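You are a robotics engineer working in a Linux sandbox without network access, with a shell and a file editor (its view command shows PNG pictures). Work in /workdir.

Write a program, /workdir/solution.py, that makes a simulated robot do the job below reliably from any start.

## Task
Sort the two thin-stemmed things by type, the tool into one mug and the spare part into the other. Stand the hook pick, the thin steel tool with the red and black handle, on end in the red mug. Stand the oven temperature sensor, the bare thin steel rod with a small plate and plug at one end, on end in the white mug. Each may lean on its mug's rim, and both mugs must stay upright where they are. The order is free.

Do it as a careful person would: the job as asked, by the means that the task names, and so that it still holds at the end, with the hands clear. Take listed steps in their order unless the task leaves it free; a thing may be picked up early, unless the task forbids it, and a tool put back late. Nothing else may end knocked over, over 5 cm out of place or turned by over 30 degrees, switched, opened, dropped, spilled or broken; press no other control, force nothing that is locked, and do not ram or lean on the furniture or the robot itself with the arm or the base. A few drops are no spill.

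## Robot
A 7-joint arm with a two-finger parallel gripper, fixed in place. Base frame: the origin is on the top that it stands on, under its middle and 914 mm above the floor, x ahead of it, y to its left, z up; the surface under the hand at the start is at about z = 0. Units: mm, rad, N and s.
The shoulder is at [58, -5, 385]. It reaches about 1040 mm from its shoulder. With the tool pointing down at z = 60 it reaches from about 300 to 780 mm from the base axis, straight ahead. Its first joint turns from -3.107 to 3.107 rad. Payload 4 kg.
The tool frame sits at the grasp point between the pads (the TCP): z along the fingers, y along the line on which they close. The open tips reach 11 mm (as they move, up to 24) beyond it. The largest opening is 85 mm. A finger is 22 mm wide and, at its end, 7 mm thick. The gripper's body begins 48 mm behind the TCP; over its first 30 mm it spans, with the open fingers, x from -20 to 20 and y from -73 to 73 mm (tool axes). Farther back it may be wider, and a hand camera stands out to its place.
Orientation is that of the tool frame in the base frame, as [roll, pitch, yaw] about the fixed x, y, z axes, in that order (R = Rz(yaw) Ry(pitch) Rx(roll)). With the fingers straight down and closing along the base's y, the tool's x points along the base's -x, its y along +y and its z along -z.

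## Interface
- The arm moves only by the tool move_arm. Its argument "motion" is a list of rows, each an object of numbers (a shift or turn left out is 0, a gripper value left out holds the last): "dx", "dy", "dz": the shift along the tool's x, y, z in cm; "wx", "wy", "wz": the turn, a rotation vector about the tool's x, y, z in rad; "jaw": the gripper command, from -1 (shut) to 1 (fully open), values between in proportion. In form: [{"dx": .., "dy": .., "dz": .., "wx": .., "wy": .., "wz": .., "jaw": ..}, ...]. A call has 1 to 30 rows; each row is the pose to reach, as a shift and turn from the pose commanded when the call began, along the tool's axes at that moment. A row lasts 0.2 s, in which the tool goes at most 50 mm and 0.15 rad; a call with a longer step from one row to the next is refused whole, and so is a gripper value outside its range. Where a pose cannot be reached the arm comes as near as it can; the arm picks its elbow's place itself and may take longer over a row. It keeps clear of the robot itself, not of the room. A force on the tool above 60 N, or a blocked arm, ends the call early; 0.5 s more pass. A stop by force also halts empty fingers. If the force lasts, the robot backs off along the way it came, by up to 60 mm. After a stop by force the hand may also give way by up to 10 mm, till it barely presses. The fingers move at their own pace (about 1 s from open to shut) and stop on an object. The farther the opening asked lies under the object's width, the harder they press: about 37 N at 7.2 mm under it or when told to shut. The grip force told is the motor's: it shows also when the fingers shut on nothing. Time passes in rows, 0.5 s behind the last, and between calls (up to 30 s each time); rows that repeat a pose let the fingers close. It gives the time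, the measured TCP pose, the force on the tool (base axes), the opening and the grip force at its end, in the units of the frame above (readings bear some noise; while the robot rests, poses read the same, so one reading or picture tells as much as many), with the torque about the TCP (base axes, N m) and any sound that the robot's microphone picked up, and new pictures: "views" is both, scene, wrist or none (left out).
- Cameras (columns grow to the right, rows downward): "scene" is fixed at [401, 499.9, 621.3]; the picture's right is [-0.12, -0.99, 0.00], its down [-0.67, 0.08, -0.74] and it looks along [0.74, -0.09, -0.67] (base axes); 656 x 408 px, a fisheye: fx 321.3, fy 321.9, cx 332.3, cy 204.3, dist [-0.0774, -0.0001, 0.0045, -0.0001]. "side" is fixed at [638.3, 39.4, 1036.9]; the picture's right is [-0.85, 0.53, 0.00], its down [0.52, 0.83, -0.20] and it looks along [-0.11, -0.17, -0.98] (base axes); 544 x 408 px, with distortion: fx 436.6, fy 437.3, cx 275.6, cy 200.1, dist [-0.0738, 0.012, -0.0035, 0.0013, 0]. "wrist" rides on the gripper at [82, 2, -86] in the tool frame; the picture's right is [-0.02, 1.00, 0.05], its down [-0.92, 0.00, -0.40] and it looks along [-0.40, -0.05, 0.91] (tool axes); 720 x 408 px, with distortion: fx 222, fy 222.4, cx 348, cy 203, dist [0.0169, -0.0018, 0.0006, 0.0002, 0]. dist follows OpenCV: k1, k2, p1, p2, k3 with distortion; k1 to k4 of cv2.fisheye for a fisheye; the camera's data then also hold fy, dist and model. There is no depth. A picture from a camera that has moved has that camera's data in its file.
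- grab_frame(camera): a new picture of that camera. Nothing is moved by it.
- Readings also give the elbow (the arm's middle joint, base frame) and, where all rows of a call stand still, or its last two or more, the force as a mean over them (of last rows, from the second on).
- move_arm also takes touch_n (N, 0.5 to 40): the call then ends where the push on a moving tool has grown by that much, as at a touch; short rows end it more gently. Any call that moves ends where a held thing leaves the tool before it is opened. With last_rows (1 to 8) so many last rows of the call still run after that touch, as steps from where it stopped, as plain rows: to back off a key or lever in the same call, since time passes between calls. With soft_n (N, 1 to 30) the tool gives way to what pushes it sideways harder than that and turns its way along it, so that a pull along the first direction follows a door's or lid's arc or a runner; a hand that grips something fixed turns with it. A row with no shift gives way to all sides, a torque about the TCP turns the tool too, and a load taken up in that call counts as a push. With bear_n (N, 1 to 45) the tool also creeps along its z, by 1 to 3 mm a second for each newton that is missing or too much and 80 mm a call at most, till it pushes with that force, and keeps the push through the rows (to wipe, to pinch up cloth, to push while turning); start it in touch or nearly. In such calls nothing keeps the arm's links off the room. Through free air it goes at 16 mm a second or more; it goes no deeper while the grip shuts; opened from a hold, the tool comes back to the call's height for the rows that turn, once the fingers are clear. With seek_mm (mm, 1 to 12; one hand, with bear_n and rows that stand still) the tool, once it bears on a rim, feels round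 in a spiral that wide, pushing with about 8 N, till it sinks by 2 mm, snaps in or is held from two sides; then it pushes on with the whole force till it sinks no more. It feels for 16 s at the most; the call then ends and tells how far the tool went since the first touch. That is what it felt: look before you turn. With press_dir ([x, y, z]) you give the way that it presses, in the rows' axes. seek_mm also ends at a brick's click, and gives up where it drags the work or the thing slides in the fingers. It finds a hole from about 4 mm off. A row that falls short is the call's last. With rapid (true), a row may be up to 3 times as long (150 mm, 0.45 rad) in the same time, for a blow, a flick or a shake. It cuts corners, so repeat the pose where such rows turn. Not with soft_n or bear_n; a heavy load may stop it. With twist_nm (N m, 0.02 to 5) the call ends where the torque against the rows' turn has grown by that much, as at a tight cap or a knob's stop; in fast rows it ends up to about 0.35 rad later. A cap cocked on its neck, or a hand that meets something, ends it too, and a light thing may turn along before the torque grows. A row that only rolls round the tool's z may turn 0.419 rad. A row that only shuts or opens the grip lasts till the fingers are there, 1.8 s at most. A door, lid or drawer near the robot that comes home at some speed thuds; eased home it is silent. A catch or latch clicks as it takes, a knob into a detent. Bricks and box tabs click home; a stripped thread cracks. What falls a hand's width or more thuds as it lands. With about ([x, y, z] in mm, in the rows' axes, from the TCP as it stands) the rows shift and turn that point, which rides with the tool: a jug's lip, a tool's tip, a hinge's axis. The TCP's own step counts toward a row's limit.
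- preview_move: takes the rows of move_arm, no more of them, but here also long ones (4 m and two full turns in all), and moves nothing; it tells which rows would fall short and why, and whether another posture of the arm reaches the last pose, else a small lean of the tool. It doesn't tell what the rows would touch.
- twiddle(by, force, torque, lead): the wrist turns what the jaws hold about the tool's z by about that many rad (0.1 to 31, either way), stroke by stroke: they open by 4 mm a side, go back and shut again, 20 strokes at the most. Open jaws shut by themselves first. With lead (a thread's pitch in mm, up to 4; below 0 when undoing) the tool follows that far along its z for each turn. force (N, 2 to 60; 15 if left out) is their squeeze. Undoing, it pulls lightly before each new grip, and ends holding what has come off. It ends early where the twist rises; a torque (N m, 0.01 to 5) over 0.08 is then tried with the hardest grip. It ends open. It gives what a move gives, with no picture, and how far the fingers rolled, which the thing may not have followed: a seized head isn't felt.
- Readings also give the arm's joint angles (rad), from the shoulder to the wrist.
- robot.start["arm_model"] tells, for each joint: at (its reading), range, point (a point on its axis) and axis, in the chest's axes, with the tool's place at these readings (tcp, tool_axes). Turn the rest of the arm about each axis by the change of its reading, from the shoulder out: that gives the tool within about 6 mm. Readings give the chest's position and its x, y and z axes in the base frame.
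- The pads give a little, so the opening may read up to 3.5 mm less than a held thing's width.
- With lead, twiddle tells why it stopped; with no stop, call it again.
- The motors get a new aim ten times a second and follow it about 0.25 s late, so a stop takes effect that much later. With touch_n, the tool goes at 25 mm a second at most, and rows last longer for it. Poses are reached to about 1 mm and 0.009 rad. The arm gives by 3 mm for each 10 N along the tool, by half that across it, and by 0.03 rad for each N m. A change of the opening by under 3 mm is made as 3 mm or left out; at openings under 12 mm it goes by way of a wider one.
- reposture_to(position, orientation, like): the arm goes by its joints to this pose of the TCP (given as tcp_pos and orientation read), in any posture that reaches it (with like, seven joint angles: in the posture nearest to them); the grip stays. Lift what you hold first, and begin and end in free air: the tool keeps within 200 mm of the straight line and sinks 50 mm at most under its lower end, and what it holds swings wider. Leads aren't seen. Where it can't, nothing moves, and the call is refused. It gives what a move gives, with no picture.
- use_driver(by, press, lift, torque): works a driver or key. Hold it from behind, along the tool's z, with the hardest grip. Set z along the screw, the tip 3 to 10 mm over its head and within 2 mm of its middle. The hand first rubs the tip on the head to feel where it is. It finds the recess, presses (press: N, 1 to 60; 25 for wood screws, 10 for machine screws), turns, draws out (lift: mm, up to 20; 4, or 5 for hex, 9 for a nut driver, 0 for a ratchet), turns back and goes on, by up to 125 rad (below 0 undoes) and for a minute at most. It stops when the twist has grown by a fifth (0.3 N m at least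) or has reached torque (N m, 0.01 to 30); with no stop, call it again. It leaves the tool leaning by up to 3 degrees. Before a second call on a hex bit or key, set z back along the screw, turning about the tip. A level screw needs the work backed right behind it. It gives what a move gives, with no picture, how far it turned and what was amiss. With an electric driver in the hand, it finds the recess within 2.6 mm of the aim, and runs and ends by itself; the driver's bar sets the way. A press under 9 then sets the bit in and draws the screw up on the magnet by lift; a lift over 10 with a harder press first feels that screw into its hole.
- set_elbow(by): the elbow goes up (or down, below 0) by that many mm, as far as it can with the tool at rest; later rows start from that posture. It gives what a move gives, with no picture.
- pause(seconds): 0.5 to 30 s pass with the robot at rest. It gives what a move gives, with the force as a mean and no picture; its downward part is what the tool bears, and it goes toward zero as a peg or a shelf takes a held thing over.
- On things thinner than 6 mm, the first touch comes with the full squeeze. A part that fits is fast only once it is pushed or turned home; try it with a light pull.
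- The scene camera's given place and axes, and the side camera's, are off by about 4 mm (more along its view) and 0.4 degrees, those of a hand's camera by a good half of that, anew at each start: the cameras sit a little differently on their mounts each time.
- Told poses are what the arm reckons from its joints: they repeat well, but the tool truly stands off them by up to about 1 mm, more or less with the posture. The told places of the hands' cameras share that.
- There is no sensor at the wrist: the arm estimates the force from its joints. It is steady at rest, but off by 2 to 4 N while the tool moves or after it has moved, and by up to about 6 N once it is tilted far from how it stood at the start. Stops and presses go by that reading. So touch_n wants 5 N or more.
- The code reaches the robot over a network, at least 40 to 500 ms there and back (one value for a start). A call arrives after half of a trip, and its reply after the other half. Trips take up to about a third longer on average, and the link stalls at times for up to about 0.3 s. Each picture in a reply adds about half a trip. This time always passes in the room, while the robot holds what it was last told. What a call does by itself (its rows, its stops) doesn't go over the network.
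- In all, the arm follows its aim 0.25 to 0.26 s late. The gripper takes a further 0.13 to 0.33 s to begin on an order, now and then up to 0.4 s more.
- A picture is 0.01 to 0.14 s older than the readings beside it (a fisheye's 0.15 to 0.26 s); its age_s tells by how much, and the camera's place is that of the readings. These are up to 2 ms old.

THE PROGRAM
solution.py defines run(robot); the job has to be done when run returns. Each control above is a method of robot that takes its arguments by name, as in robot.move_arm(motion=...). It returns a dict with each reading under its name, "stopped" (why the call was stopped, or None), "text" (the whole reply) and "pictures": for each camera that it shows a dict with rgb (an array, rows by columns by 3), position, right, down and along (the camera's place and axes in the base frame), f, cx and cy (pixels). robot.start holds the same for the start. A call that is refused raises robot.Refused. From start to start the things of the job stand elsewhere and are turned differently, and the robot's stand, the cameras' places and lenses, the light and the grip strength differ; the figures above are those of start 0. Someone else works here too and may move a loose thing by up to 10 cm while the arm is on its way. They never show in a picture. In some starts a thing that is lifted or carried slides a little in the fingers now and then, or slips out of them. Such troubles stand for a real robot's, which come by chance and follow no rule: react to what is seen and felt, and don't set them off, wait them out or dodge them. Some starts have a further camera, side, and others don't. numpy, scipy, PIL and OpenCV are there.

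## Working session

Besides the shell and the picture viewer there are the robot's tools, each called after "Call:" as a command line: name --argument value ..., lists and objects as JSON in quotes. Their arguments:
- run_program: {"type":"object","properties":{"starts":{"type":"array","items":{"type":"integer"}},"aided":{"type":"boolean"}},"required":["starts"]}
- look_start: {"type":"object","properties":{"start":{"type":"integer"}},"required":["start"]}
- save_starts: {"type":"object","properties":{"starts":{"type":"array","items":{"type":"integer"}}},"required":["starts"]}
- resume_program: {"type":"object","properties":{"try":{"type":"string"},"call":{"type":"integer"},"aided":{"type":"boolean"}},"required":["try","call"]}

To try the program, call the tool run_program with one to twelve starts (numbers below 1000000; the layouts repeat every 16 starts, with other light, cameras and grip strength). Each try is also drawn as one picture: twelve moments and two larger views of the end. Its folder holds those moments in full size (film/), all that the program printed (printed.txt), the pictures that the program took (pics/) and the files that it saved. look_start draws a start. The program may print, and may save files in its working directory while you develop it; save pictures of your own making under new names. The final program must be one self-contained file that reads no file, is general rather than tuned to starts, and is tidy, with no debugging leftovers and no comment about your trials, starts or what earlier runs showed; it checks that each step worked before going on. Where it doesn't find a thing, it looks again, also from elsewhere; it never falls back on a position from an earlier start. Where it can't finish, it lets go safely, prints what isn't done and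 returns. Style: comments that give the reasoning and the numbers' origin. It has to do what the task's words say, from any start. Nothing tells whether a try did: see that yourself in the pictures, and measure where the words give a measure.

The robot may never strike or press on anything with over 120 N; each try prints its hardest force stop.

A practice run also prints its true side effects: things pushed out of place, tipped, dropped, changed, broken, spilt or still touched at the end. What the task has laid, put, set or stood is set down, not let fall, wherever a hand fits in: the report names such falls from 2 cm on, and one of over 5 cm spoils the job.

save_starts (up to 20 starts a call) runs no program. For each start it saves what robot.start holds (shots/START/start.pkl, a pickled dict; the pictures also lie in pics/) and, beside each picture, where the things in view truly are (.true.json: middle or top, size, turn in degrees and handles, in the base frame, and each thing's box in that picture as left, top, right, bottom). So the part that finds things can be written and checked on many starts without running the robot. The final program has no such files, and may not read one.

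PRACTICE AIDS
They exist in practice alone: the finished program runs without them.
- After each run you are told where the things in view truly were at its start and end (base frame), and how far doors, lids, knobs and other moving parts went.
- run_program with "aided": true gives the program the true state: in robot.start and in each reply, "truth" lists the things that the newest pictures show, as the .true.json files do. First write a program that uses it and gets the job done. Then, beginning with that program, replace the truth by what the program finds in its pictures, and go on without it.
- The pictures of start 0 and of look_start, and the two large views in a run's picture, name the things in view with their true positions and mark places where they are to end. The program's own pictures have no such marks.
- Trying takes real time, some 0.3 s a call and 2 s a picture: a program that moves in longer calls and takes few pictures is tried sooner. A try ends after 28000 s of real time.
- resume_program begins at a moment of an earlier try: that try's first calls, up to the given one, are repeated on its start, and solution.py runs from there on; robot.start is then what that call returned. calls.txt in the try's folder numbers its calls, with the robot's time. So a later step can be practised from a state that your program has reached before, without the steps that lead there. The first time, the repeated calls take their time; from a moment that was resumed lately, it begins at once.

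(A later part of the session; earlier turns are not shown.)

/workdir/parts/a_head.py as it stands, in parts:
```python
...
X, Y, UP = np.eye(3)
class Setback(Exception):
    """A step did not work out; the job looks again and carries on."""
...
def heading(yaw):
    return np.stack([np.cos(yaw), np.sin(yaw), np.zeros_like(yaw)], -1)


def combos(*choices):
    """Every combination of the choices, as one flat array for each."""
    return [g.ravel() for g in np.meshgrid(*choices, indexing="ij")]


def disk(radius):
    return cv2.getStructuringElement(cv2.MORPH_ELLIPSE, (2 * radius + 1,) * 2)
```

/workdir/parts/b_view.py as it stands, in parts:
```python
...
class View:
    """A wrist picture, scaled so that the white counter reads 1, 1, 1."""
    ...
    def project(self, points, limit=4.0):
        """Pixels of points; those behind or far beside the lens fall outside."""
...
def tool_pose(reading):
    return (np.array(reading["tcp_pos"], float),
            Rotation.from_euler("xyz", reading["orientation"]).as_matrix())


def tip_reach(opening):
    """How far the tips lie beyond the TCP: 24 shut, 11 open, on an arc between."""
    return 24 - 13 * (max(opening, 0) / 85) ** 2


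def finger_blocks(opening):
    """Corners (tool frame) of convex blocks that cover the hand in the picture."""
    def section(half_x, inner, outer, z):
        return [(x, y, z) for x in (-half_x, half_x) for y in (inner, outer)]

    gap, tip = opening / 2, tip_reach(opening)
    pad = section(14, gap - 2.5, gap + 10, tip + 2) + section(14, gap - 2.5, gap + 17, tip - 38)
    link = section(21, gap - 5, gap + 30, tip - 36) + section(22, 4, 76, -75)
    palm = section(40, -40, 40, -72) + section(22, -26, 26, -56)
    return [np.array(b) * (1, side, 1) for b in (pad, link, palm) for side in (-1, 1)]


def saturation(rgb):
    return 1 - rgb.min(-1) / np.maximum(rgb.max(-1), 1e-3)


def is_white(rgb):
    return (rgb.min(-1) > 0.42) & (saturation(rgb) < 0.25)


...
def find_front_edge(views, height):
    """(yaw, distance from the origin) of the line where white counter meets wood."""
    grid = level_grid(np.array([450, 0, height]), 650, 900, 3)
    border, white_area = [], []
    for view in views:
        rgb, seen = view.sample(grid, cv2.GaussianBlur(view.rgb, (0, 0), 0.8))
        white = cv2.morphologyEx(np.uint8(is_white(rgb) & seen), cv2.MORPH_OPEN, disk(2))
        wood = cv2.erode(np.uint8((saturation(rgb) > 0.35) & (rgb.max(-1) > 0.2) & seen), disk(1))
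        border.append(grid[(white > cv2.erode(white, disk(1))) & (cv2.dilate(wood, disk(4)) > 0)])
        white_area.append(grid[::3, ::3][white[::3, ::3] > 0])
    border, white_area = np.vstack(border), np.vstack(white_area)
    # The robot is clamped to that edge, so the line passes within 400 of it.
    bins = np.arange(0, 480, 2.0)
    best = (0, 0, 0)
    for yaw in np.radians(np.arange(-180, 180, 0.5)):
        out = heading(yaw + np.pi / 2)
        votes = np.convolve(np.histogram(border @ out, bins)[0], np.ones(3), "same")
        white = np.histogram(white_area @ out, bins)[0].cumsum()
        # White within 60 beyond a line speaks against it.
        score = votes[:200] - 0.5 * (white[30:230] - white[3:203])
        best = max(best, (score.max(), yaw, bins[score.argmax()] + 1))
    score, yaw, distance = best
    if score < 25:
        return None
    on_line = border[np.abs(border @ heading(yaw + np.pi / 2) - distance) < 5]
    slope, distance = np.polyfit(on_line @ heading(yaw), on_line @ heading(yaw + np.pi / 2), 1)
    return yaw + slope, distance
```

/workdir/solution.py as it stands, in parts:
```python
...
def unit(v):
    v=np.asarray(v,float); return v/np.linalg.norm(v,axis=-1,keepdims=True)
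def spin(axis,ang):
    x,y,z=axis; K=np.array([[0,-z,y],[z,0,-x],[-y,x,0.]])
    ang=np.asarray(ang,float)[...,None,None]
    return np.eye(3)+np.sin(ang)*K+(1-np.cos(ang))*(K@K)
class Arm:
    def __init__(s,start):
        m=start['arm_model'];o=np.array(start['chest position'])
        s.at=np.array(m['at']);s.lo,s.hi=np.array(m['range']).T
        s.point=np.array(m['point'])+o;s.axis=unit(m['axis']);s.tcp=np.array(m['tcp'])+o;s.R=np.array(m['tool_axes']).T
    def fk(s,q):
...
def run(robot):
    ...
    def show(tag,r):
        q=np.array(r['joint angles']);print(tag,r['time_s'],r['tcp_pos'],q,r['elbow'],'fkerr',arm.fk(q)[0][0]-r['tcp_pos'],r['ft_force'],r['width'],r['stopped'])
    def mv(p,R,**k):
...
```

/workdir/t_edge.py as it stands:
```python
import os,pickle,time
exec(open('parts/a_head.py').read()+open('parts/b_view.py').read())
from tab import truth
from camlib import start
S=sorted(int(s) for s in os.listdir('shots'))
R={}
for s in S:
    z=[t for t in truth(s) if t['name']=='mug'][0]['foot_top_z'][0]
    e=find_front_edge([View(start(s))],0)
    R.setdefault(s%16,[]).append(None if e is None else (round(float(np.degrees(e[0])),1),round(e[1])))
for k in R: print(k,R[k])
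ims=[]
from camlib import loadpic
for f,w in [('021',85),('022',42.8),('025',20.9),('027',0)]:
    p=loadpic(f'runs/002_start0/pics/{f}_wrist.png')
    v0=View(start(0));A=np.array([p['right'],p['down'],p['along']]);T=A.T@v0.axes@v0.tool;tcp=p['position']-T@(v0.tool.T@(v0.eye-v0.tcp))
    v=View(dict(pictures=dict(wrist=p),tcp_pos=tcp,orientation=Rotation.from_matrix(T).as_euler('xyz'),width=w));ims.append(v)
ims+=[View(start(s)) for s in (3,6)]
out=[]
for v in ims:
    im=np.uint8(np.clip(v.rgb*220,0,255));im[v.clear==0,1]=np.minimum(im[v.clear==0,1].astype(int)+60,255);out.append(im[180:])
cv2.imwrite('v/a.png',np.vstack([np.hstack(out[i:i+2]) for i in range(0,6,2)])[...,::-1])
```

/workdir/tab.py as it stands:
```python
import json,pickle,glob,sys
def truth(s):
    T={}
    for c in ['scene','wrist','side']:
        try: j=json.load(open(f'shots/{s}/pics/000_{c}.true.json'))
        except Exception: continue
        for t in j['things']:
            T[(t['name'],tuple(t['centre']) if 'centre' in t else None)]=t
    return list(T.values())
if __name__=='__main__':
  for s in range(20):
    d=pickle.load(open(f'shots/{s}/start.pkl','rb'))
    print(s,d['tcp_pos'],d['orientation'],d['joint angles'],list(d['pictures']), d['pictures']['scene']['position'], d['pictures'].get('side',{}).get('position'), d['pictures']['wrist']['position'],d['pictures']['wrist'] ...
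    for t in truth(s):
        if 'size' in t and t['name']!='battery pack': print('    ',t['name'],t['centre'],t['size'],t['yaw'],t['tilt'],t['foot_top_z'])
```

View /workdir/v/a.png

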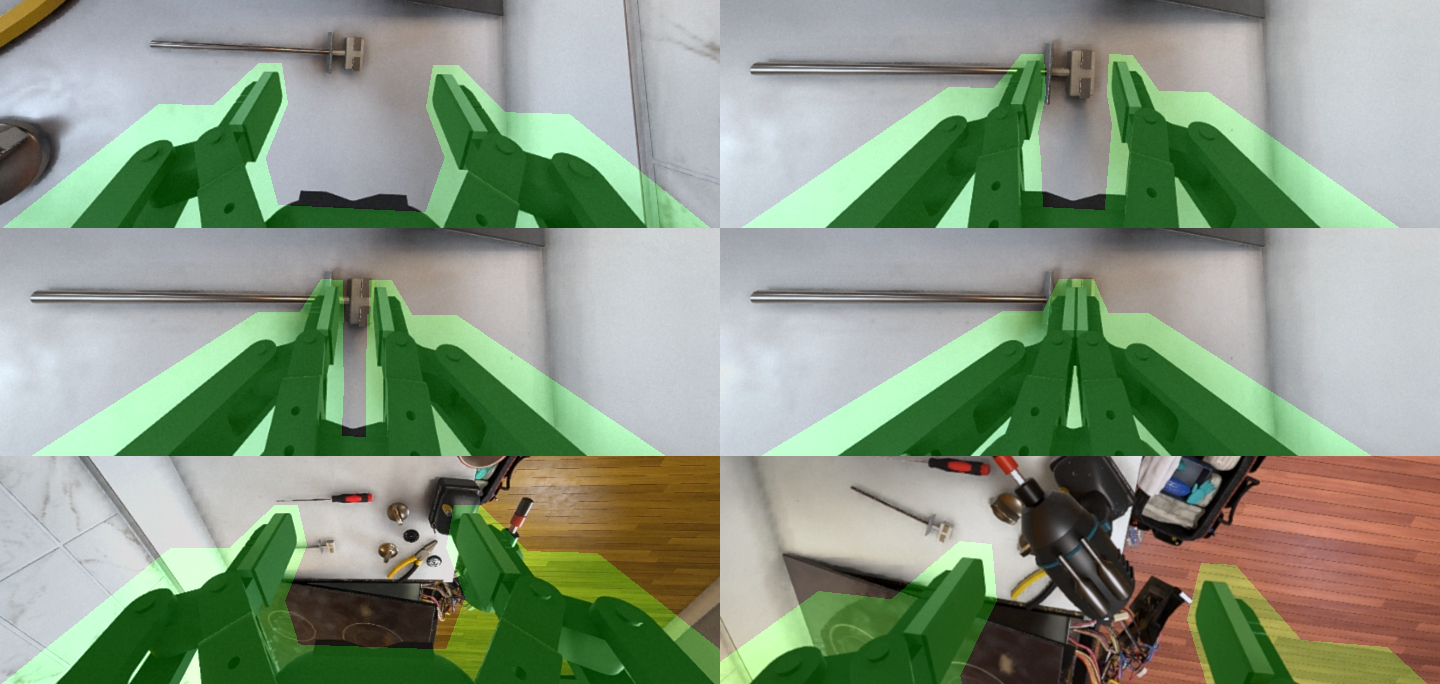

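```bash
cd /workdir; python3 - <<'E'
s=open('parts/b_view.py').read()
s=s.replace("section(22, -26, 26, -56)","section(22, -26, 26, -47)")
s=s.replace('''        wood = cv2.erode(np.uint8((saturation(rgb) > 0.35) & (rgb.max(-1) > 0.2) & seen), disk(1))
        border.append(grid[(white > cv2.erode(white, disk(1))) & (cv2.dilate(wood, disk(4)) > 0)])
''','''        outline = white > cv2.erode(white, disk(1))
        wood = (saturation(rgb) > 0.35) & (rgb.max(-1) > 0.2)
        # A border on wood votes twice, one on anything else that is dark once.
        for beyond in (wood, wood | (rgb.max(-1) < 0.3)):
            beyond = cv2.erode(np.uint8(beyond & seen), disk(1))
            border.append(grid[outline & (cv2.dilate(beyond, disk(4)) > 0)])
''')
s=s.replace("rgb.min(-1) > 0.42","rgb.min(-1) > 0.38").replace("if score < 25:","if score < 60:")
open('parts/b_view.py','w').write(s)
E
python3 t_edge.py
cat > parts/e_arm.py <<'E'
# ------------------------------------------------------------ arm and room

class Arm:
    """Kinematics of the arm, for many postures at once."""

    # Rough travel of the hand for one radian of each joint.
    LEVER = np.array([800, 800, 500, 600, 350, 400, 180])

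    def __init__(self, start):
        model = start["arm_model"]
        chest, axes = np.array(start["chest position"]), np.array(start["chest axes"])
        self.at = np.array(model["at"])
        self.low, self.high = np.array(model["range"]).T
        self.low[3] += 0.2  # a fully stretched arm cannot correct its aim
        self.points = np.array(model["point"]) @ axes + chest
        self.axes = unit(np.array(model["axis"]) @ axes)
        self.tcp = np.array(model["tcp"]) @ axes + chest
        self.tool = (np.array(model["tool_axes"]) @ axes).T
        tcp, self.tool_at_zero, joints, _ = (a[0] for a in self.forward(np.zeros((1, 7))))
        self.shoulder = np.r_[joints[0, :2], joints[1, 2]]
        self.links = np.diff(np.r_[joints[1::2, 2], tcp[2]])

    def forward(self, q):
        """TCP, tool axes (columns), joint points and joint axes of each posture."""
        turn, shift = np.tile(np.eye(3), (len(q), 1, 1)), np.zeros((len(q), 3))
        points, axes = [], []
        for j in range(7):
            points.append(turn @ self.points[j] + shift)
            axes.append(turn @ self.axes[j])
            turn = turn @ spin(self.axes[j], q[:, j] - self.at[j])
            shift = points[j] - turn @ self.points[j]
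        return turn @ self.tcp + shift, turn @ self.tool, np.stack(points, 1), np.stack(axes, 1)

    def follow(self, q, tcp, tool):
        """Postures after a short move, and which of them arrive within the joints'
        ranges. Like move_arm, this takes the least joint motion."""
        q = q.copy()
        for _ in range(5):
            at, turn, points, axes = self.forward(q)
            miss = np.c_[(tcp - at) / 300, np.cross(turn, tool, axis=-2).sum(-1) / 2]
            jac = np.concatenate([np.cross(axes, at[:, None] - points) / 300, axes], 2)
            pull = np.linalg.solve(jac.transpose(0, 2, 1) @ jac + 1e-4 * np.eye(6), miss[..., None])
            q += np.clip((jac @ pull)[..., 0], -0.4, 0.4)
        in_range = ((q > self.low + 0.05) & (q < self.high - 0.05)).all(1)
        return q, in_range & (np.abs(miss).max(1) < 2e-3)

    def solve(self, tcp, tool, swings=(-1.2, -0.8, -0.4, 0.0, 0.4)):
        """Postures for the poses, with the index of the pose that each one reaches.

        They are solved as for a ball shoulder and a ball wrist, with the elbow
        swung to several places and the wrist bent either way, and then
        corrected for the few mm by which the real joints are offset."""
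        upper, fore, hand = self.links
        span = tcp - hand * tool[:, :, 2] - self.shoulder
        bend = ((span ** 2).sum(1) - upper ** 2 - fore ** 2) / (2 * upper * fore)
        index, swing, flip = combos(np.flatnonzero(np.abs(bend) < 0.98), swings, (1, -1))
        span, q4 = span[index], np.arccos(bend[index])
        ahead = unit(span)
        right = unit(np.cross(ahead, UP))
        rise = np.arctan2(fore * np.sin(q4), upper + fore * np.cos(q4))[:, None]
        out = np.cos(swing)[:, None] * np.cross(right, ahead) + np.sin(swing)[:, None] * right
        elbow = np.cos(rise) * ahead + np.sin(rise) * out
        q1, q2 = np.arctan2(elbow[:, 1], elbow[:, 0]), np.arccos(np.clip(elbow[:, 2], -1, 1))
        turn = spin(UP, q1) @ spin(Y, q2)
        forearm = np.einsum("nji,nj->ni", turn, span - upper * elbow)
        q3 = -np.arctan2(forearm[:, 1], forearm[:, 0])
        turn = turn @ spin(UP, -q3) @ spin(Y, q4)
        rest = turn.transpose(0, 2, 1) @ tool[index] @ self.tool_at_zero.T
        q5 = -np.arctan2(flip * rest[:, 1, 2], flip * rest[:, 0, 2])
        q6 = flip * np.arccos(np.clip(rest[:, 2, 2], -1, 1))
        q7 = -np.arctan2(flip * rest[:, 2, 1], -flip * rest[:, 2, 0])
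        q, good = self.follow(np.c_[q1, q2, q3, q4, q5, q6, q7], tcp[index], tool[index])
        good &= np.abs(q[:, 0]) < 1.7  # the elbow stays in front of the camera mast
        return q[good], index[good]


def box_distance(points, low, high):
    """Distance to a box, negative inside."""
    beyond = np.maximum(np.subtract(low, points), points - high)
    return np.linalg.norm(np.maximum(beyond, 0), axis=-1) + np.minimum(beyond.max(-1), 0)


def post_distance(points, top, radius):
    """Distance to an upright cylinder whose top has its middle at top."""
    side = np.hypot(points[..., 0] - top[0], points[..., 1] - top[1]) - radius
    above = points[..., 2] - top[2]
    return (np.hypot(np.maximum(side, 0), np.maximum(above, 0))
            + np.minimum(np.maximum(side, above), 0))


def line_distance(points, a, b):
    part = np.clip((points - a) @ (b - a) / ((b - a) @ (b - a)), 0, 1)
    return np.linalg.norm(points - a - part[..., None] * (b - a), axis=-1)


class Room:
    """What the arm has to keep clear of.

    Its own axes run along the counter from the robot, out from the front edge,
    and up from the top. The fittings' sizes were measured in the cameras'
    pictures; their places follow from the counter's edges as seen in this run."""

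    DEPTH = 615
    CELL = 8
    CORNER = np.array([160, -DEPTH, 4])  # first cell of the clutter map

    def __init__(self, yaw, distance):
        self.place(yaw, distance, 0.0)
        self.end = 800.0       # where the range begins; this near until it is seen
        self.clutter = None    # distance from each cell to the nearest filled one
        self.mugs = {}         # by colour
        self.things = {}       # Pose of each thing that is not in the hand

    def place(self, yaw, distance, height):
        self.yaw, self.axes = yaw, spin(UP, yaw)
        self.origin = self.axes @ (0, distance, height)

    @property
    def height(self):
        return self.origin[2]

    def to_room(self, points):
        return (points - self.origin) @ self.axes

    def to_base(self, points):
        return np.asarray(points, float) @ self.axes.T + self.origin

    def fittings(self, points):
        """Distance to the fixed furniture, the counter's top left aside."""
        local, far = self.to_room(points), 5000
        boxes = [((-far, -far, -far), (far, -self.DEPTH, far)),       # wall
                 ((-far, -far, 450), (far, -300, far)),               # wall cabinets
                 ((self.end - 10, -far, 395), (far, -215, far)),      # microwave
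                 ((self.end, -far, -far), (far, 250, 150)),           # range, top propped up
                 ((-far, -far, -far), (self.CORNER[0], -300, far))]   # unseen, beside the robot
        return np.min([box_distance(local, *box) for box in boxes], 0)

    def loose(self, points, ignore=()):
        """Distance to whatever stands or lies on the counter."""
        local = self.to_room(points)
        if self.clutter is None:  # not looked at yet: anything may be 250 tall
            return box_distance(local, (0, -self.DEPTH, 0), (2000, 30, 250))
        cell = (local - self.CORNER) / self.CELL
        inside = np.clip(cell, 0, np.array(self.clutter.shape) - 1)
        gap = ndimage.map_coordinates(self.clutter, np.moveaxis(inside, -1, 0), order=1)
        gap = np.hypot(gap, self.CELL * np.linalg.norm(cell - inside, axis=-1)) - self.CELL / 2
        for colour, mug in self.mugs.items():
            if colour not in ignore:
                gap = np.minimum(gap, mug.distance(points))
        for thing, pose in self.things.items():
            if thing not in ignore:
                gap = np.minimum(gap, thing.distance(points, pose))
        return gap


E
cat > parts/c_things.py <<'E'
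# -------------------------------------------------------------------- things

@dataclass
class Pose:
    """Where a thing is: the middle of its heavy end, and the way to its tip."""
    foot: np.ndarray
    axis: np.ndarray

    def at(self, along):
        return self.foot + np.multiply.outer(along, self.axis)

    @property
    def yaw(self):
        return np.arctan2(self.axis[1], self.axis[0])


@dataclass(frozen=True)
class Thing:
    """A thing's shape, as measured in close pictures, from its heavy end on."""
    name: str
    mug: str
    length: float
    head: tuple        # length and half width of the heavy end
    stem: float        # radius
    rests: tuple       # height of the axis at foot and tip when it lies
    handholds: tuple   # places where the fingers fit, to shift it on the counter

    def lying(self, x, y, yaw, height):
        slope = (self.rests[1] - self.rests[0]) / self.length
        return Pose(np.array([x, y, height + self.rests[0]]), unit(heading(yaw) + slope * UP))

    def radius(self, along):
        return np.where(np.asarray(along) <= self.head[0], self.head[1], self.stem)

    def distance(self, points, pose):
        length, half_width = self.head
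        head = line_distance(points, pose.at(half_width / 2), pose.at(length - 4)) - half_width
        return np.minimum(head, line_distance(points, pose.foot, pose.at(self.length)) - 4)


PICK = Thing("hook pick", "red", 217, (88, 10), 1.5, (9.5, 9.0), (40, 110, 130))
SENSOR = Thing("oven temperature sensor", "white", 175, (37, 20), 2.5, (7.4, 4.0),
               (60, 80, 100, 125, 150))


@dataclass
class Mug:
    top: np.ndarray          # middle of the rim
    radius: float = 39.0     # outside; the wall is 4 thick
    handle: float = None     # its heading, where seen

    HEIGHT = 95
    FLOOR = 8

    def distance(self, points):
        body = post_distance(points, self.top, self.radius)
        below_rim = self.top - 10 * UP
        if self.handle is None:
            return np.minimum(body, post_distance(points, below_rim, self.radius + 38))
        loop = [post_distance(points, below_rim + (self.radius + out) * heading(self.handle), 12)
                for out in (10, 28)]
        return np.min([body, *loop], 0)


E
cat > parts/f_motion.py <<'E'
# -------------------------------------------------------------------- motion

class Hand:
    """Moves the arm through the room, and knows what is in its fingers."""

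    ROOMY = 14  # clearance asked for on the way; the room is known to about 8

    def __init__(self, robot):
        self.robot = robot
        self.arm = Arm(robot.start)
        self.reading = robot.start
        self.tcp, self.tool = tool_pose(robot.start)  # as last commanded
        self.lens = View(robot.start)
        self.eye = (self.lens.eye - self.tcp) @ self.tool
        self.eye_axes = self.lens.axes @ self.tool
        self.room = None
        self.load = None  # (Thing, Pose in the tool frame)
        self.random = np.random.default_rng(0)

    @property
    def posture(self):
        return np.array(self.reading["joint angles"], float)

    def balls(self, opening):
        """Balls (x, y, z, radius in the tool frame) that cover the hand; the
        first twelve are the fingers' pads."""
        gap, tip = opening / 2, tip_reach(opening)
        pads = [(x, side * (gap + 4), tip - back, 6)
                for x in (-6, 6) for side in (-1, 1) for back in (4, 15, 27)]
        pairs = [(0, gap + 10, tip - 45, 18), (0, 0.45 * gap + 32, -52, 24),  # linkage
                 (58, 28, -152, 29)]                                          # arm's own camera
        body = [(0, 0, -72, 34), (-30, 0, -102, 31), (55, 0, -120, 16),
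                (*(self.eye - 13 * self.eye_axes[2]), 24)]
        wrist = [(0, 0, z, 45) for z in (-110, -150, -190, -230)]
        return np.array(pads + pairs + [(x, -y, z, r) for x, y, z, r in pairs] + body + wrist)

    def clearance(self, q, opening=None, load=None, ignore=(), touching=False):
        """The least gap round the robot in each posture. With touching, the pads
        may be on the counter."""
        tcp, tool, joints, _ = self.arm.forward(q)
        balls = self.balls(self.reading["width"] if opening is None else opening)
        if load:
            thing, hold = load
            along = np.linspace(5, thing.length, 14)
            balls = np.vstack([balls, np.c_[hold.at(along), np.maximum(thing.radius(along), 6)]])
        points = tcp[:, None] + balls[:, :3] @ tool.transpose(0, 2, 1)
        over_counter = points[..., 2] - self.room.height
        if touching:
            over_counter[:, :12] = np.inf
        gap = np.min([over_counter, self.room.fittings(points), self.room.loose(points, ignore),
                      post_distance(points, self.arm.shoulder + 250 * UP, 110),   # own column
                      box_distance(points, (-110, -150, 0), (135, 215, 110))], 0)  # and stand
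        shoulder, elbow, wrist = joints[:, 1], joints[:, 3], joints[:, 5]
        links = ([(shoulder + t * (elbow - shoulder), 60) for t in (0.4, 0.6, 0.8)]
                 + [(elbow + t * (wrist - elbow), 54) for t in (0.25, 0.45, 0.65, 0.85)]
                 + [(elbow, 78), (wrist, 62), (wrist + 45 * tool[:, :, 2], 54)])
        points = np.stack([point for point, _ in links], 1)
        link_gap = np.min([self.room.fittings(points), self.room.loose(points, ignore),
                           points[..., 2] - self.room.height,
                           post_distance(points, (-52, 167, 2000), 45)], 0)       # camera mast
        return np.minimum((gap - balls[:, 3]).min(1), (link_gap - [r for _, r in links]).min(1))

    def travel(self, a, b):
        return np.linalg.norm((a - b) * Arm.LEVER, axis=-1)

    def route(self, goal):
        """Postures between which the joints can run straight to the goal."""
        start = self.posture
        ends = np.array([start, goal])
        needed = np.minimum(self.clearance(ends, load=self.load) - 1, self.ROOMY)
        _, outmost, highest = self.room.to_room(self.arm.forward(ends)[0]).max(0)

        def free(q):
            # The way may be as tight as an end is, but only near that end.
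            eased = (needed + 0.1 * self.travel(q[:, None], ends)).min(1)
            good = self.clearance(q, load=self.load) >= np.minimum(eased, self.ROOMY)
            if self.load:  # a load stays low over the counter, in case it drops
                place = self.room.to_room(self.arm.forward(q)[0])
                good &= (place[:, 1] < max(outmost + 25, -120)) & (place[:, 2] < highest + 70)
            return good

        def straight(a, b):
            way = np.linspace(a, b, int(self.travel(a, b) / 10) + 2)
            return free(way[::8]).all() and free(way).all()

        if straight(start, goal):
            return [goal]
        for spread in (0.15, 0.3, 0.5):
            stops = (start + self.random.random((1500, 1)) * (goal - start)
                     + self.random.normal(0, spread, (1500, 7)) * (1, 1, 1, 1, 2, 2, 2))
            stops = np.clip(stops, self.arm.low + 0.1, self.arm.high - 0.1)
            stops = stops[free(stops)]
            stops = stops[np.argsort(self.travel(start, stops) + self.travel(stops, goal))]
            firsts, lasts = [], []
            for stop in stops[:200]:
                first, last = straight(start, stop), straight(stop, goal)
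                if first and last:
                    return [stop, goal]
                firsts += [stop] * int(first)
                lasts += [stop] * int(last)
            pairs = sorted(itertools.product(firsts, lasts), key=lambda p: (
                self.travel(start, p[0]) + self.travel(*p) + self.travel(p[1], goal)))
            for first, last in pairs[:200]:
                if straight(first, last):
                    return [first, last, goal]
        raise Setback("no clear way for the arm")

    def _arrived(self, reading, tcp, tool):
        """Keep the reading; rows count from the aim, unless the arm fell short."""
        self.reading = reading
        at, turned = tool_pose(reading)
        reached = (not reading["stopped"] and np.linalg.norm(at - tcp) < 4
                   and np.abs(turned - tool).max() < 0.03)
        self.tcp, self.tool = (tcp, tool) if reached else (at, turned)
        return reached

    def go(self, goal):
        """Go to a posture by a clear route."""
        start = self.posture
        for stop in self.route(goal):
            # In short legs reposture_to has no cause to choose a way of its own.
            legs = int(self.travel(start, stop) / 350) + 1
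            for q in np.linspace(start, stop, legs + 1)[1:]:
                tcp, tool = (a[0] for a in self.arm.forward(q[None])[:2])
                try:
                    reading = self.robot.reposture_to(
                        position=tcp.tolist(), like=q.tolist(),
                        orientation=Rotation.from_matrix(tool).as_euler("xyz").tolist())
                except self.robot.Refused as refusal:
                    raise Setback(f"a move was refused: {refusal}")
                if not self._arrived(reading, tcp, tool):
                    raise Setback(f"a move ended early: {reading['stopped']}")
            start = stop

    def glide(self, tcp, tool=None, step=25.0, **options):
        """Go straight to a pose nearby, step mm in a row. Tells if it arrived."""
        tool = self.tool if tool is None else tool
        shift = (tcp - self.tcp) @ self.tool
        turn = Rotation.from_matrix(self.tool.T @ tool).as_rotvec()
        count = int(min(max(np.linalg.norm(shift) / step, np.linalg.norm(turn) / 0.08), 29)) + 1
        rows = [dict(zip(("dx", "dy", "dz", "wx", "wy", "wz"), row.tolist()))
                for row in np.linspace(0, np.r_[shift / 10, turn], count + 1)[1:]]
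        return self._arrived(self.robot.move_arm(motion=rows, **options), tcp, tool)

    def jaws(self, opening):
        row = {"jaw": float(np.clip(opening / 42.5 - 1, -1, 1))}
        self._arrived(self.robot.move_arm(motion=[row, row]), self.tcp, self.tool)

    def look(self):
        """A picture at rest; the still row lets the arm settle and gives its pose."""
        self.reading = self.robot.move_arm(motion=[{"dx": 0.0}], views="wrist")
        return View(self.reading)

    def in_sight(self, tcp, tool, points):
        """The share of the points in the picture and above the fingers, for each pose."""
        local = (points - tcp[:, None]) @ tool
        pixels = self.lens.project(self.lens.tcp + local @ self.lens.tool.T)
        tips = self.lens.project(self.lens.tcp + self.lens.tool @ (11, 0, 11))
        return ((pixels > 12) & (pixels < (self.lens.size[0] - 12, tips[1]))).all(-1).mean(-1)

    def look_from(self, eye, points, leeway=40):
        """Look at the points from near eye, in a posture that is close at hand."""
        count = 500
        stray = self.random.normal(0, leeway, (count, 3))
        along = unit(unit(points.mean(0) - eye - stray) + self.random.normal(0, 0.15, (count, 3)))
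        right = unit(np.cross(heading(self.random.uniform(0, 2 * np.pi, count)), along))
        tool = np.stack([right, np.cross(along, right), along], 2) @ self.eye_axes
        tcp = eye + stray - tool @ self.eye
        cost = (3000 * (1 - self.in_sight(tcp, tool, points))
                + 150 * np.linalg.norm(stray, axis=1) / leeway)
        q, index = self.arm.solve(tcp, tool)
        good = self.clearance(q, load=self.load) > self.ROOMY + 6
        self.go_to_best(q[good], cost[index[good]] + self.travel(q[good], self.posture))
        return self.look()

    def go_to_best(self, q, cost):
        """Go to the cheapest posture that a route leads to; gives its index."""
        if not len(q):
            raise Setback("no posture of the arm fits there")
        best = cost.argmin()
        self.go(q[best])
        return best


E
cat > parts/x_aided1.py <<'E'
def frame_of(axis, roll=0.0):
    """Axes (columns) of a thing: to its foot, across it (level before the roll) and down."""
    across = unit(np.cross(UP, axis))
    return np.stack([-axis, across, np.cross(-axis, across)], -1) @ spin(X, roll)

def truth(hand,name):
    return [t for t in hand.reading.get('truth',[]) if t['name']==name]
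def show(hand,tag,name=None):
    r=hand.reading
    print(tag,r['time_s'],r['tcp_pos'],'aim',hand.tcp.round(1),'F',r['ft_force'],'w',r['width'],r['grasp_force'],r['stopped'],[(t['centre'],t['yaw'],t['tilt'],t['foot_top_z'],'inhand',((np.array(t['centre'])-tool_pose(r)[0])@tool_pose(r)[1]).round(1).tolist()) for t in truth(hand,name)])
import pickle
def run(robot):
    np.set_printoptions(precision=2,suppress=True,linewidth=200)
    hand=Hand(robot);room=hand.room=Room(*find_front_edge([hand.lens],0))
    LOG=[]
    def keep(tag,v):
        LOG.append((tag,dict(hand.reading)));pickle.dump(LOG,open('log.pkl','wb'));return v
    T={}
    for eye,(u0,u1) in [((420,-150,470),(300,650)),((560,130,480),(300,900)),((680,-170,440),(550,900))]:
        pts=room.to_base(np.c_[tuple(combos(np.linspace(u0,u1,5),np.linspace(-560,0,5),[0]))])
        keep('survey',hand.look_from(room.to_base(eye),pts));show(hand,'survey');print(hand.posture)
        for t in hand.reading['truth']: T[t['name'],tuple(t['centre'])]=t
    T=list(T.values())
    mugs=sorted([t for t in T if t['name']=='mug'],key=lambda t:room.to_room(np.array(t['centre']))[1])
    z0=mugs[0]['foot_top_z'][0];room.origin[2]=z0;room.end=950
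    for c,t in zip(['white','red'],mugs):
        a=np.radians(t['yaw']);room.mugs[c]=Mug(np.r_[t['centre'][:2],z0+95]-19*heading(a),39,a)
    cells=room.to_base(np.moveaxis(np.mgrid[:105,:85,:42],0,-1)*8+room.CORNER);occ=np.zeros(cells.shape[:3],bool)
    for t in T:
        if 'size' in t and t['name'] not in('mug',PICK.name,SENSOR.name):
            l=(cells-t['centre'])@spin(UP,np.radians(t['yaw']));h=np.array(t['size'])/2+3
            occ|=(np.abs(l)<h).all(-1)
            if t['name']=='impact driver': occ|=(np.abs(l-(60,0,58))<(95,20,20)).all(-1)
    room.clutter=ndimage.distance_transform_edt(~occ)*8
    def pose_of(thing,t):
        a=np.radians(t['yaw'])+(np.pi if thing is SENSOR else 0)
        return thing.lying(*(np.array(t['centre'])-thing.length/2*heading(a))[:2],a,z0)
    for thing in (PICK,SENSOR): room.things[thing]=pose_of(thing,[t for t in T if t['name']==thing.name][-1])
    for thing in (SENSOR,PICK):
      try:
        pose=room.things[thing]
        al,ga=combos(np.radians([0,10,20,30]),np.radians([0,5,-5,10,-10,15,-15]))
        def grasp(pose,al,ga):
            F=frame_of(pose.axis,ga);tool=F@spin(Y,al)
            return pose.at(125)-tool@np.array([0,0,24.])+F[...,2]*(4-11*np.sin(np.abs(al)))[...,None],tool,F[...,2]
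        tcp,tool,n=grasp(pose,al,ga)
        q,i=hand.arm.solve(tcp,tool)
        g=hand.clearance(q,24,ignore=[thing],touching=True)>8;q,i=q[g],i[g]
        q2,g=hand.arm.follow(q,tcp[i]-70*n[i],tool[i]);g&=hand.clearance(q2)>12;q2,i=q2[g],i[g]
        k=i[hand.go_to_best(q2,hand.travel(q2,hand.posture)*.3+3000*np.abs(ga[i])+1500*np.abs(al[i]-.35))]
        print(thing.name,'alpha',np.degrees(al[k]),'gamma',np.degrees(ga[k]),hand.posture)
        keep('pre',hand.look());show(hand,'pre',thing.name)
        pose=pose_of(thing,truth(hand,thing.name)[0])
        tcp,tool,n=grasp(pose,al[k],ga[k])
        hand.jaws(22);hand.glide(tcp-15*n,tool);keep('near',hand.look());show(hand,'near',thing.name)
        hand.glide(tcp+12*n,step=1,touch_n=6);show(hand,'touch');print(hand.reading['text'])
        keep('touch',hand.look());show(hand,'rest')
        hand.glide(hand.tcp-1*n);show(hand,'back')
        hand.jaws(0);keep('shut',hand.look());show(hand,'shut',thing.name)
        p,R=tool_pose(hand.reading);hold=Pose((pose.foot-p)@R*(1,0,1),unit(pose.axis@R*(1,0,1)));print(hold)
        hand.load=(thing,hold);del room.things[thing]
        hand.glide(hand.tcp-70*n);keep('lift',hand.look());show(hand,'lift',thing.name)
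        mug=room.mugs[thing.mug];be=np.radians(68)
        e=heading(np.radians(np.arange(0,360,15.)));d=np.cos(be)*e+np.sin(be)*UP
        tool=frame_of(d)@np.stack([-hold.axis,Y,np.cross(-hold.axis,Y)])
        tcp=mug.top-9*e+(8+3-95)*UP-tool@hold.foot
        q,i=hand.arm.solve(tcp,tool);g=hand.clearance(q,20)>5;q,i=q[g],i[g]
        q2,g=hand.arm.follow(q,tcp[i]+115*UP,tool[i]);g&=hand.clearance(q2,load=hand.load)>12
        q3,g3=hand.arm.follow(q,tcp[i]-50*tool[i][:,:,2],tool[i]);g&=g3&(hand.clearance(q3,20)>10);q2,i=q2[g],i[g]
        k=i[hand.go_to_best(q2,hand.travel(q2,hand.posture))];print('az',k*15,sorted(set(i.tolist())),hand.posture)
        keep('over',hand.look());show(hand,'over',thing.name)
        hand.glide(tcp[k]+12*UP,tool[k],step=12);keep('in',hand.look());show(hand,'in',thing.name)
        hand.glide(tcp[k]-5*UP,step=1,touch_n=5);show(hand,'bottom');keep('bottom',hand.look());show(hand,'bottom',thing.name)
        hand.jaws(22);hand.load=None;keep('open',hand.look());show(hand,'open',thing.name)
        hand.glide(hand.tcp-50*hand.tool[:,2]);keep('back',hand.look());show(hand,'back',thing.name)
        room.things[thing]=Pose(mug.top-9*e[k]-84*UP,d[k])
        hand.jaws(85)
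        for off in [(-70,120,380),(70,160,380)]:
            keep('check',hand.look_from(mug.top-95*UP+room.axes@off,mug.top+np.c_[tuple(combos([-70,70],[-70,70],[0,90]))]));show(hand,'check',thing.name)
      except Setback as e:
        print('setback',e);show(hand,'setback')
        if hand.load: return
    robot.pause(seconds=30);keep('end',hand.look());show(hand,'end',PICK.name);show(hand,'end',SENSOR.name)
E
cat parts/{a_head,b_view,c_things,e_arm,f_motion,x_aided1}.py > solution.py; python3 -c "import solution"
```

```text
0 [(-0.6, 126), (-0.5, 120), (-0.3, 119), (-0.1, 118)]
1 [(-1.8, 114), (-1.2, 109), (-1.9, 118), (0.5, 97)]
2 [(4.7, 118), (4.5, 123), (4.7, 120), (4.2, 123)]
3 [(0.9, 111), (0.8, 114), (1.3, 110), (0.6, 117)]
4 [(-42.5, 167), (-42.2, 164), (-42.3, 166), (-42.2, 156)]
5 [(6.3, 143), (6.3, 138), (6.3, 140), (8.3, 123)]
6 [None, (-4.0, 127), (-4.1, 116), (-3.8, 117)]
7 [(-49.5, 146), (-49.5, 149), (-49.5, 149), (-49.3, 165), (-49.6, 164)]
8 [(-45.2, 140), (-45.2, 123), (-45.4, 138), (-45.6, 138), (-45.0, 139)]
9 [(-5.1, 142), (-5.3, 145), (-5.2, 150)]
10 [(6.2, 143), (6.4, 144), (5.8, 145)]
11 [(5.6, 130), (5.3, 145), (6.3, 128)]
12 [(3.4, 127), (3.1, 123), (4.2, 119)]
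13 [(3.5, 108), (3.8, 109), (3.5, 110)]
14 [(-39.2, 161), (-39.1, 157), (-38.9, 145), (-39.3, 147)]
15 [(-0.0, 114), (0.0, 117), (-0.1, 115)]
```

Call:
run_program --starts '[6,4]' --aided true

```text
start 6: the program crashed; ended at 0 s after 0 calls; force stops 0; side effects: none; picture: runs/005_start6/film.png
truly, at the start (base frame, mm): hook pick middle [607.0, -252.0, 9.0], turned -93.0 degrees; mug middle [449.0, 52.0, 46.0], turned 118.0 degrees; oven temperature sensor middle [699.0, -297.0, 4.0], turned 67.0 degrees; mug middle [390.0, -101.0, 46.0], turned 159.0 degrees; driver chuck middle [542.0, -40.0, 197.0], turned to -0.0 degrees (shut 0.0, open 360.0); direction switch middle [607.0, 14.0, 173.0], slid to -4.0 (shut -4.0, open 4.0); driver trigger middle [593.0, -1.0, 154.0], slid to -0.0 (shut 0.0, open 7.0); impact driver middle [609.0, 11.0, 139.0], turned -143.0 degrees; battery pack middle [612.0, 14.0, 19.0], turned -143.0 degrees; battery pack release button middle [657.0, 47.0, 26.0], turned to -0.0 degrees (shut 0.0, open 14.0); knob bezel middle [693.0, -21.0, 3.0], turned -134.0 degrees; range knob middle [676.0, -118.0, 13.0], turned -132.0 degrees; range knob middle [734.0, -76.0, 13.0], turned 134.0 degrees; pliers middle [794.0, -56.0, 5.0], turned 140.0 degrees; knob bezel middle [820.0, -15.0, 3.0], turned -149.0 degrees; pliers handle middle [817.0, -48.0, 5.0], turned to -0.0 degrees (shut 0.0, open 32.0)
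truly, at the end (base frame, mm): hook pick middle [607.0, -252.0, 9.0], turned -93.0 degrees; mug middle [449.0, 52.0, 46.0], turned 118.0 degrees; oven temperature sensor middle [699.0, -297.0, 4.0], turned 67.0 degrees; mug middle [390.0, -101.0, 46.0], turned 159.0 degrees; driver chuck middle [542.0, -40.0, 197.0], turned to -0.0 degrees (shut 0.0, open 360.0); direction switch middle [607.0, 14.0, 173.0], slid to -4.0 (shut -4.0, open 4.0); driver trigger middle [593.0, -1.0, 154.0], slid to -0.0 (shut 0.0, open 7.0); impact driver middle [609.0, 11.0, 139.0], turned -143.0 degrees; battery pack middle [612.0, 14.0, 19.0], turned -143.0 degrees; battery pack release button middle [657.0, 47.0, 26.0], turned to -0.0 degrees (shut 0.0, open 14.0); knob bezel middle [693.0, -21.0, 3.0], turned -134.0 degrees; range knob middle [676.0, -118.0, 13.0], turned -132.0 degrees; range knob middle [734.0, -76.0, 13.0], turned 134.0 degrees; pliers middle [794.0, -56.0, 5.0], turned 140.0 degrees; knob bezel middle [820.0, -15.0, 3.0], turned -149.0 degrees; pliers handle middle [817.0, -48.0, 5.0], turned to -0.0 degrees (shut 0.0, open 32.0)
truly, parts that move: driver chuck turns from 0 (shut) to 360 (open) degrees: -0 at the start, -0 to -0 on the way, -0 at the end; direction switch slides from -4 (shut) to 4 (open) mm: -4 at the start, -4 to -4 on the way, -4 at the end; driver trigger slides from 0 (shut) to 7 (open) mm: -0 at the start, -0 to -0 on the way, -0 at the end; battery pack release button turns from 0 (shut) to 14 (open) degrees: -0 at the start, -0 to -0 on the way, -0 at the end; pliers handle turns from 0 (shut) to 32 (open) degrees: -0 at the start, -0 to -0 on the way, -0 at the end
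Traceback (most recent call last):
  File "solution.py", line 583, in run
    hand=Hand(robot);room=hand.room=Room(*find_front_edge([hand.lens],0))
                                    ~~~~^^^^^^^^^^^^^^^^^^^^^^^^^^^^^^^^^
TypeError: <run_path>.Room() argument after * must be an iterable, not NoneType

start 4: the program ran to its end; ended at 112 s after 43 calls; force stops 0; side effects: none; picture: runs/005_start4/film.png
truly, at the start (base frame, mm): hook pick middle [296.0, -499.0, 9.0], turned -130.0 degrees; mug middle [291.0, -214.0, 47.0], turned 150.0 degrees; oven temperature sensor middle [343.0, -635.0, 5.0], turned -140.0 degrees; mug middle [151.0, -344.0, 47.0], turned 146.0 degrees; driver chuck middle [400.0, -191.0, 197.0], turned to 0.0 degrees (shut 0.0, open 360.0); direction switch middle [449.0, -260.0, 173.0], slid to -4.0 (shut -4.0, open 4.0); driver trigger middle [435.0, -246.0, 154.0], slid to -0.0 (shut 0.0, open 7.0); impact driver middle [445.0, -262.0, 140.0], turned 123.0 degrees; battery pack middle [448.0, -266.0, 19.0], turned 123.0 degrees
truly, at the end (base frame, mm): hook pick middle [296.0, -499.0, 9.0], turned -130.0 degrees; mug middle [291.0, -214.0, 47.0], turned 150.0 degrees; oven temperature sensor middle [139.0, -348.0, 87.0], turned -14.0 degrees; mug middle [151.0, -344.0, 47.0], turned 146.0 degrees; driver chuck middle [400.0, -191.0, 197.0], turned to 0.0 degrees (shut 0.0, open 360.0); driver trigger middle [435.0, -246.0, 154.0], slid to -0.0 (shut 0.0, open 7.0); impact driver middle [445.0, -262.0, 140.0], turned 123.0 degrees; frother button middle [-126.0, -448.0, 208.0], slid to -0.0 (shut 0.0, open 2.0); corkscrew button middle [-168.0, -332.0, 220.0], slid to -0.0 (shut 0.0, open 2.0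); milk frother middle [-136.0, -429.0, 168.0], turned 163.0 degrees; battery pack middle [448.0, -266.0, 19.0], turned 123.0 degrees; range knob middle [442.0, -397.0, 13.0], turned -164.0 degrees; electric corkscrew middle [-168.0, -349.0, 164.0], turned -179.0 degrees; outlet reset button middle [-148.0, -507.0, 247.0], slid to 0.0 (shut 0.0, open 2.0); outlet test button middle [-148.0, -507.0, 235.0], slid to -0.0 (shut 0.0, open 2.0)
truly, parts that move: driver chuck turns from 0 (shut) to 360 (open) degrees: 0 at the start, 0 to 0 on the way, 0 at the end; direction switch slides from -4 (shut) to 4 (open) mm: -4 at the start, -4 to -4 on the way, -4 at the end; driver trigger slides from 0 (shut) to 7 (open) mm: -0 at the start, -0 to -0 on the way, -0 at the end; microwave start key slides from 0 (shut) to 2 (open) mm: -0 at the start, -0 to -0 on the way, -0 at the end; microwave nine key slides from 0 (shut) to 2 (open) mm: -0 at the start, -0 to -0 on the way, -0 at the end; microwave six key slides from 0 (shut) to 2 (open) mm: -0 at the start, -0 to -0 on the way, -0 at the end; microwave three key slides from 0 (shut) to 2 (open) mm: -0 at the start, -0 to -0 on the way, -0 at the end; microwave zero key slides from 0 (shut) to 2 (open) mm: -0 at the start, -0 to -0 on the way, -0 at the end
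6 0.0 None []
shut 38.0 [377.7, -605.1, 26.8] aim [ 378.6 -605.6   26.7] F [0.4, 1.2, 0.1] w 5.6 20.9 None [([343.0, -635.0, 5.0], -139.0, 1, [-4.0, 14.0], 'inhand', [34.8, -0.6, 36.9])]
Pose(foot=array([116.9 ,  -0.  ,  67.22]), axis=array([-0.94, -0.  , -0.34]))
lift 40.2 [378.9, -603.9, 96.3] aim [ 379.7 -604.7   96.7] F [-0.3, 2.4, -1.1] w 5.6 20.1 None [([344.0, -634.0, 75.0], -139.0, 1, [66.0, 83.0], 'inhand', [35.3, -0.6, 36.5])]
az 165 [11, 12, 13, 14, 15, 16] [-0.95  0.77 -0.04  1.59  0.49  1.51  0.42]
over 49.9 [148.0, -349.8, 257.0] aim [ 147.9 -349.6  256.8] F [4.0, 2.3, 0.3] w 5.6 20.5 None [([145.0, -349.0, 206.0], -14.0, 68, [122.0, 290.0], 'inhand', [35.7, -0.2, 36.6])]
in 53.2 [147.8, -349.3, 154.1] aim [ 147.9 -349.6  153.8] F [2.9, 1.7, 1.4] w 5.6 20.4 None [([145.0, -348.0, 103.0], -14.0, 68, [19.0, 187.0], 'inhand', [35.8, -0.8, 36.6])]
bottom 57.6 [147.1, -349.9, 140.5] aim [ 147.1 -349.9  140.5] F [4.0, 1.6, 0.7] w 5.6 20.3 stopped in row 18: the force on the tool changed by as much as was asked; the commanded pose now lies on the row's line, as far along as the tool got []
bottom 58.4 [147.9, -350.1, 140.4] aim [ 147.1 -349.9  140.5] F [3.7, 0.9, 0.7] w 5.6 20.5 None [([146.0, -349.0, 90.0], -15.0, 67, [6.0, 173.0], 'inhand', [35.9, -0.8, 35.4])]
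open 60.9 [147.9, -350.1, 140.3] aim [ 147.1 -349.9  140.5] F [3.8, 1.0, 0.9] w 22.1 0.0 None [([139.0, -348.0, 87.0], -14.0, 62, [6.0, 168.0], 'inhand', [33.3, 0.1, 42.6])]
back 63.0 [183.8, -358.9, 174.5] aim [ 182.9 -359.5  174.1] F [2.2, 0.9, 0.2] w 22.1 0.1 None [([139.0, -348.0, 87.0], -14.0, 62, [6.0, 168.0], 'inhand', [33.8, 0.9, 92.9])]
check 73.6 [185.0, -307.0, 323.7] aim [ 184.9 -306.5  323.7] F [0.8, 1.1, -1.0] w 84.8 0.2 None [([139.0, -348.0, 87.0], -14.0, 62, [6.0, 168.0], 'inhand', [35.0, 19.6, 241.3])]
check 80.5 [207.2, -305.7, 335.9] aim [ 207.1 -305.9  335.9] F [-0.1, 1.8, -1.1] w 84.8 0.1 None [([139.0, -348.0, 87.0], -14.0, 62, [6.0, 168.0], 'inhand', [-27.9, -58.4, 253.4])]
setback no posture of the arm fits there
setback 80.5 [207.2, -305.7, 335.9] aim [ 207.1 -305.9  335.9] F [-0.1, 1.8, -1.1] w 84.8 0.1 None []
end 112.0 [207.2, -305.7, 335.8] aim [ 207.1 -305.9  335.9] F [-0.3, 1.9, -1.3] w 84.8 0.0 None [([296.0, -499.0, 9.0], -130.0, 23, [-5.0, 23.0], 'inhand', [151.7, 45.2, 356.4])]
end 112.0 [207.2, -305.7, 335.8] aim [ 207.1 -305.9  335.9] F [-0.3, 1.9, -1.3] w 84.8 0.0 None [([139.0, -348.0, 87.0], -14.0, 62, [6.0, 168.0], 'inhand', [-27.9, -58.1, 253.4])]
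```

```bash
cd /workdir; head -c 2300 runs/005_start4/printed.txt; ls runs/005_start4; cat > sheet.py <<'E'
import sys,glob,cv2,numpy as np
run=sys.argv[1];f=sorted(glob.glob(f'runs/{run}*/pics/*wrist.png'))
w=int(sys.argv[2]) if len(sys.argv)>2 else 4
if len(sys.argv)>3: f=[f[int(i)] for i in sys.argv[3].split(',')]
allf=sorted(glob.glob(f'runs/{run}*/pics/*wrist.png'))
ims=[]
for x in f:
    im=cv2.resize(cv2.imread(x),(1440//w,816//w),interpolation=cv2.INTER_AREA);cv2.putText(im,str(allf.index(x)),(4,18),0,.6,(0,200,0),2);ims.append(im)
while len(ims)%w: ims.append(ims[0]*0)
cv2.imwrite('v/a.png',np.vstack([np.hstack(ims[i:i+w]) for i in range(0,len(ims),w)]))
E
python3 sheet.py 005_start4
```

```text
survey 4.8 [384.3, -338.5, 450.1] aim [ 384.2 -338.5  449.9] F [0.3, 2.6, -0.6] w 85.1 0.1 None []
[-0.86  0.56 -0.63  1.17  0.71  1.8   2.61]
survey 12.2 [506.0, -193.5, 475.8] aim [ 505.6 -193.3  475.9] F [-0.7, 1.2, -1.0] w 85.1 0.0 None []
[-0.52  0.52 -0.65  1.11  0.66  1.75  0.93]
survey 17.6 [469.1, -441.4, 380.6] aim [ 469.1 -441.9  380.8] F [-0.3, 1.3, -1.2] w 85.1 0.0 None []
[-0.69  0.61 -0.01  1.15  0.31  1.25 -0.06]
oven temperature sensor alpha 20.0 gamma 0.0 [-0.91  1.21  0.04  0.86  0.38  1.09 -1.7 ]
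pre 24.9 [379.1, -604.2, 96.6] aim [ 379.4 -604.5   96.1] F [0.7, 1.3, 1.4] w 85.1 0.0 None [([343.0, -635.0, 5.0], -140.0, 1, [-4.0, 14.0], 'inhand', [11.3, -0.6, 102.5])]
near 29.0 [378.9, -604.9, 41.1] aim [ 378.6 -605.2   41.1] F [0.7, 2.4, -0.1] w 21.6 0.1 None [([343.0, -635.0, 5.0], -140.0, 1, [-4.0, 14.0], 'inhand', [30.7, -0.0, 50.5])]
touch 33.9 [378.6, -605.6, 25.7] aim [ 378.6 -605.6   25.7] F [0.2, 2.0, 1.2] w 21.6 0.1 stopped in row 21: the force on the tool changed by as much as was asked; the commanded pose now lies on the row's line, as far along as the tool got []
time_s: 33.9
tcp_pos: [378.6, -605.6, 25.7]
orientation: [3.138, -0.368, -2.44]
ft_force: [0.2, 2.0, 1.2]
moment: [-0.21, -0.15, 0.22]
width: 21.6
grasp_force: 0.1
joint angles: [-0.902, 1.323, 0.063, 0.831, 0.367, 1.005, -1.724]
elbow: [308.1, -324.0, 488.0]
joints allow a turn about the tool's z of: [1.745, -5.061]
chest position: [0.0, 0.1, 384.9]
chest axes: [[1.0, 0.0, 0.0], [0.0, 1.0, 0.0], [0.0, 0.0, 1.0]]
stopped in row 21: the force on the tool changed by as much as was asked; the commanded pose now lies on the row's line, as far along as the tool got
rest 34.7 [378.0, -605.3, 25.9] aim [ 378.6 -605.6   25.7] F [0.7, 1.9, 0.4] w 21.6 0.0 None []
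back 35.6 [377.7, -605.1, 26.7] aim [ 378.6 -605.6   26.7] F [0.5, 1.3, 0.0] w 21.6 0.0 None []
shut 38.0 [377.7, -605.1, 26.8] aim [ 378.6 -605.6   26.7] F [0.4, 1.2, 0.1] w 5.6 20.9 None [([343.0, -635.0, 5.0], -139.0, 1, [-4.0, 14.0], 'inhand', [34.8, -0.6, 36.9])]
Pose(foot=array([116.9 ,  -0.  ,  67.22]), axis=array([-0.94, -0.  , -0.34]))
lift 40.2 [378.9, -603.9, 96.3] aim [ 379.7 -604.7   96.7] F [-0.3, 2.4, -1.1] w 5.6 20.1 None [([344.0, -634.0, 75.0], -139.0, 1, [66.0, 83.0], 'inhand', [35.3, -0.6, 36.5])]
az calls.txt
film
film.png
log.pkl
pics
printed.txt
solution.py
```

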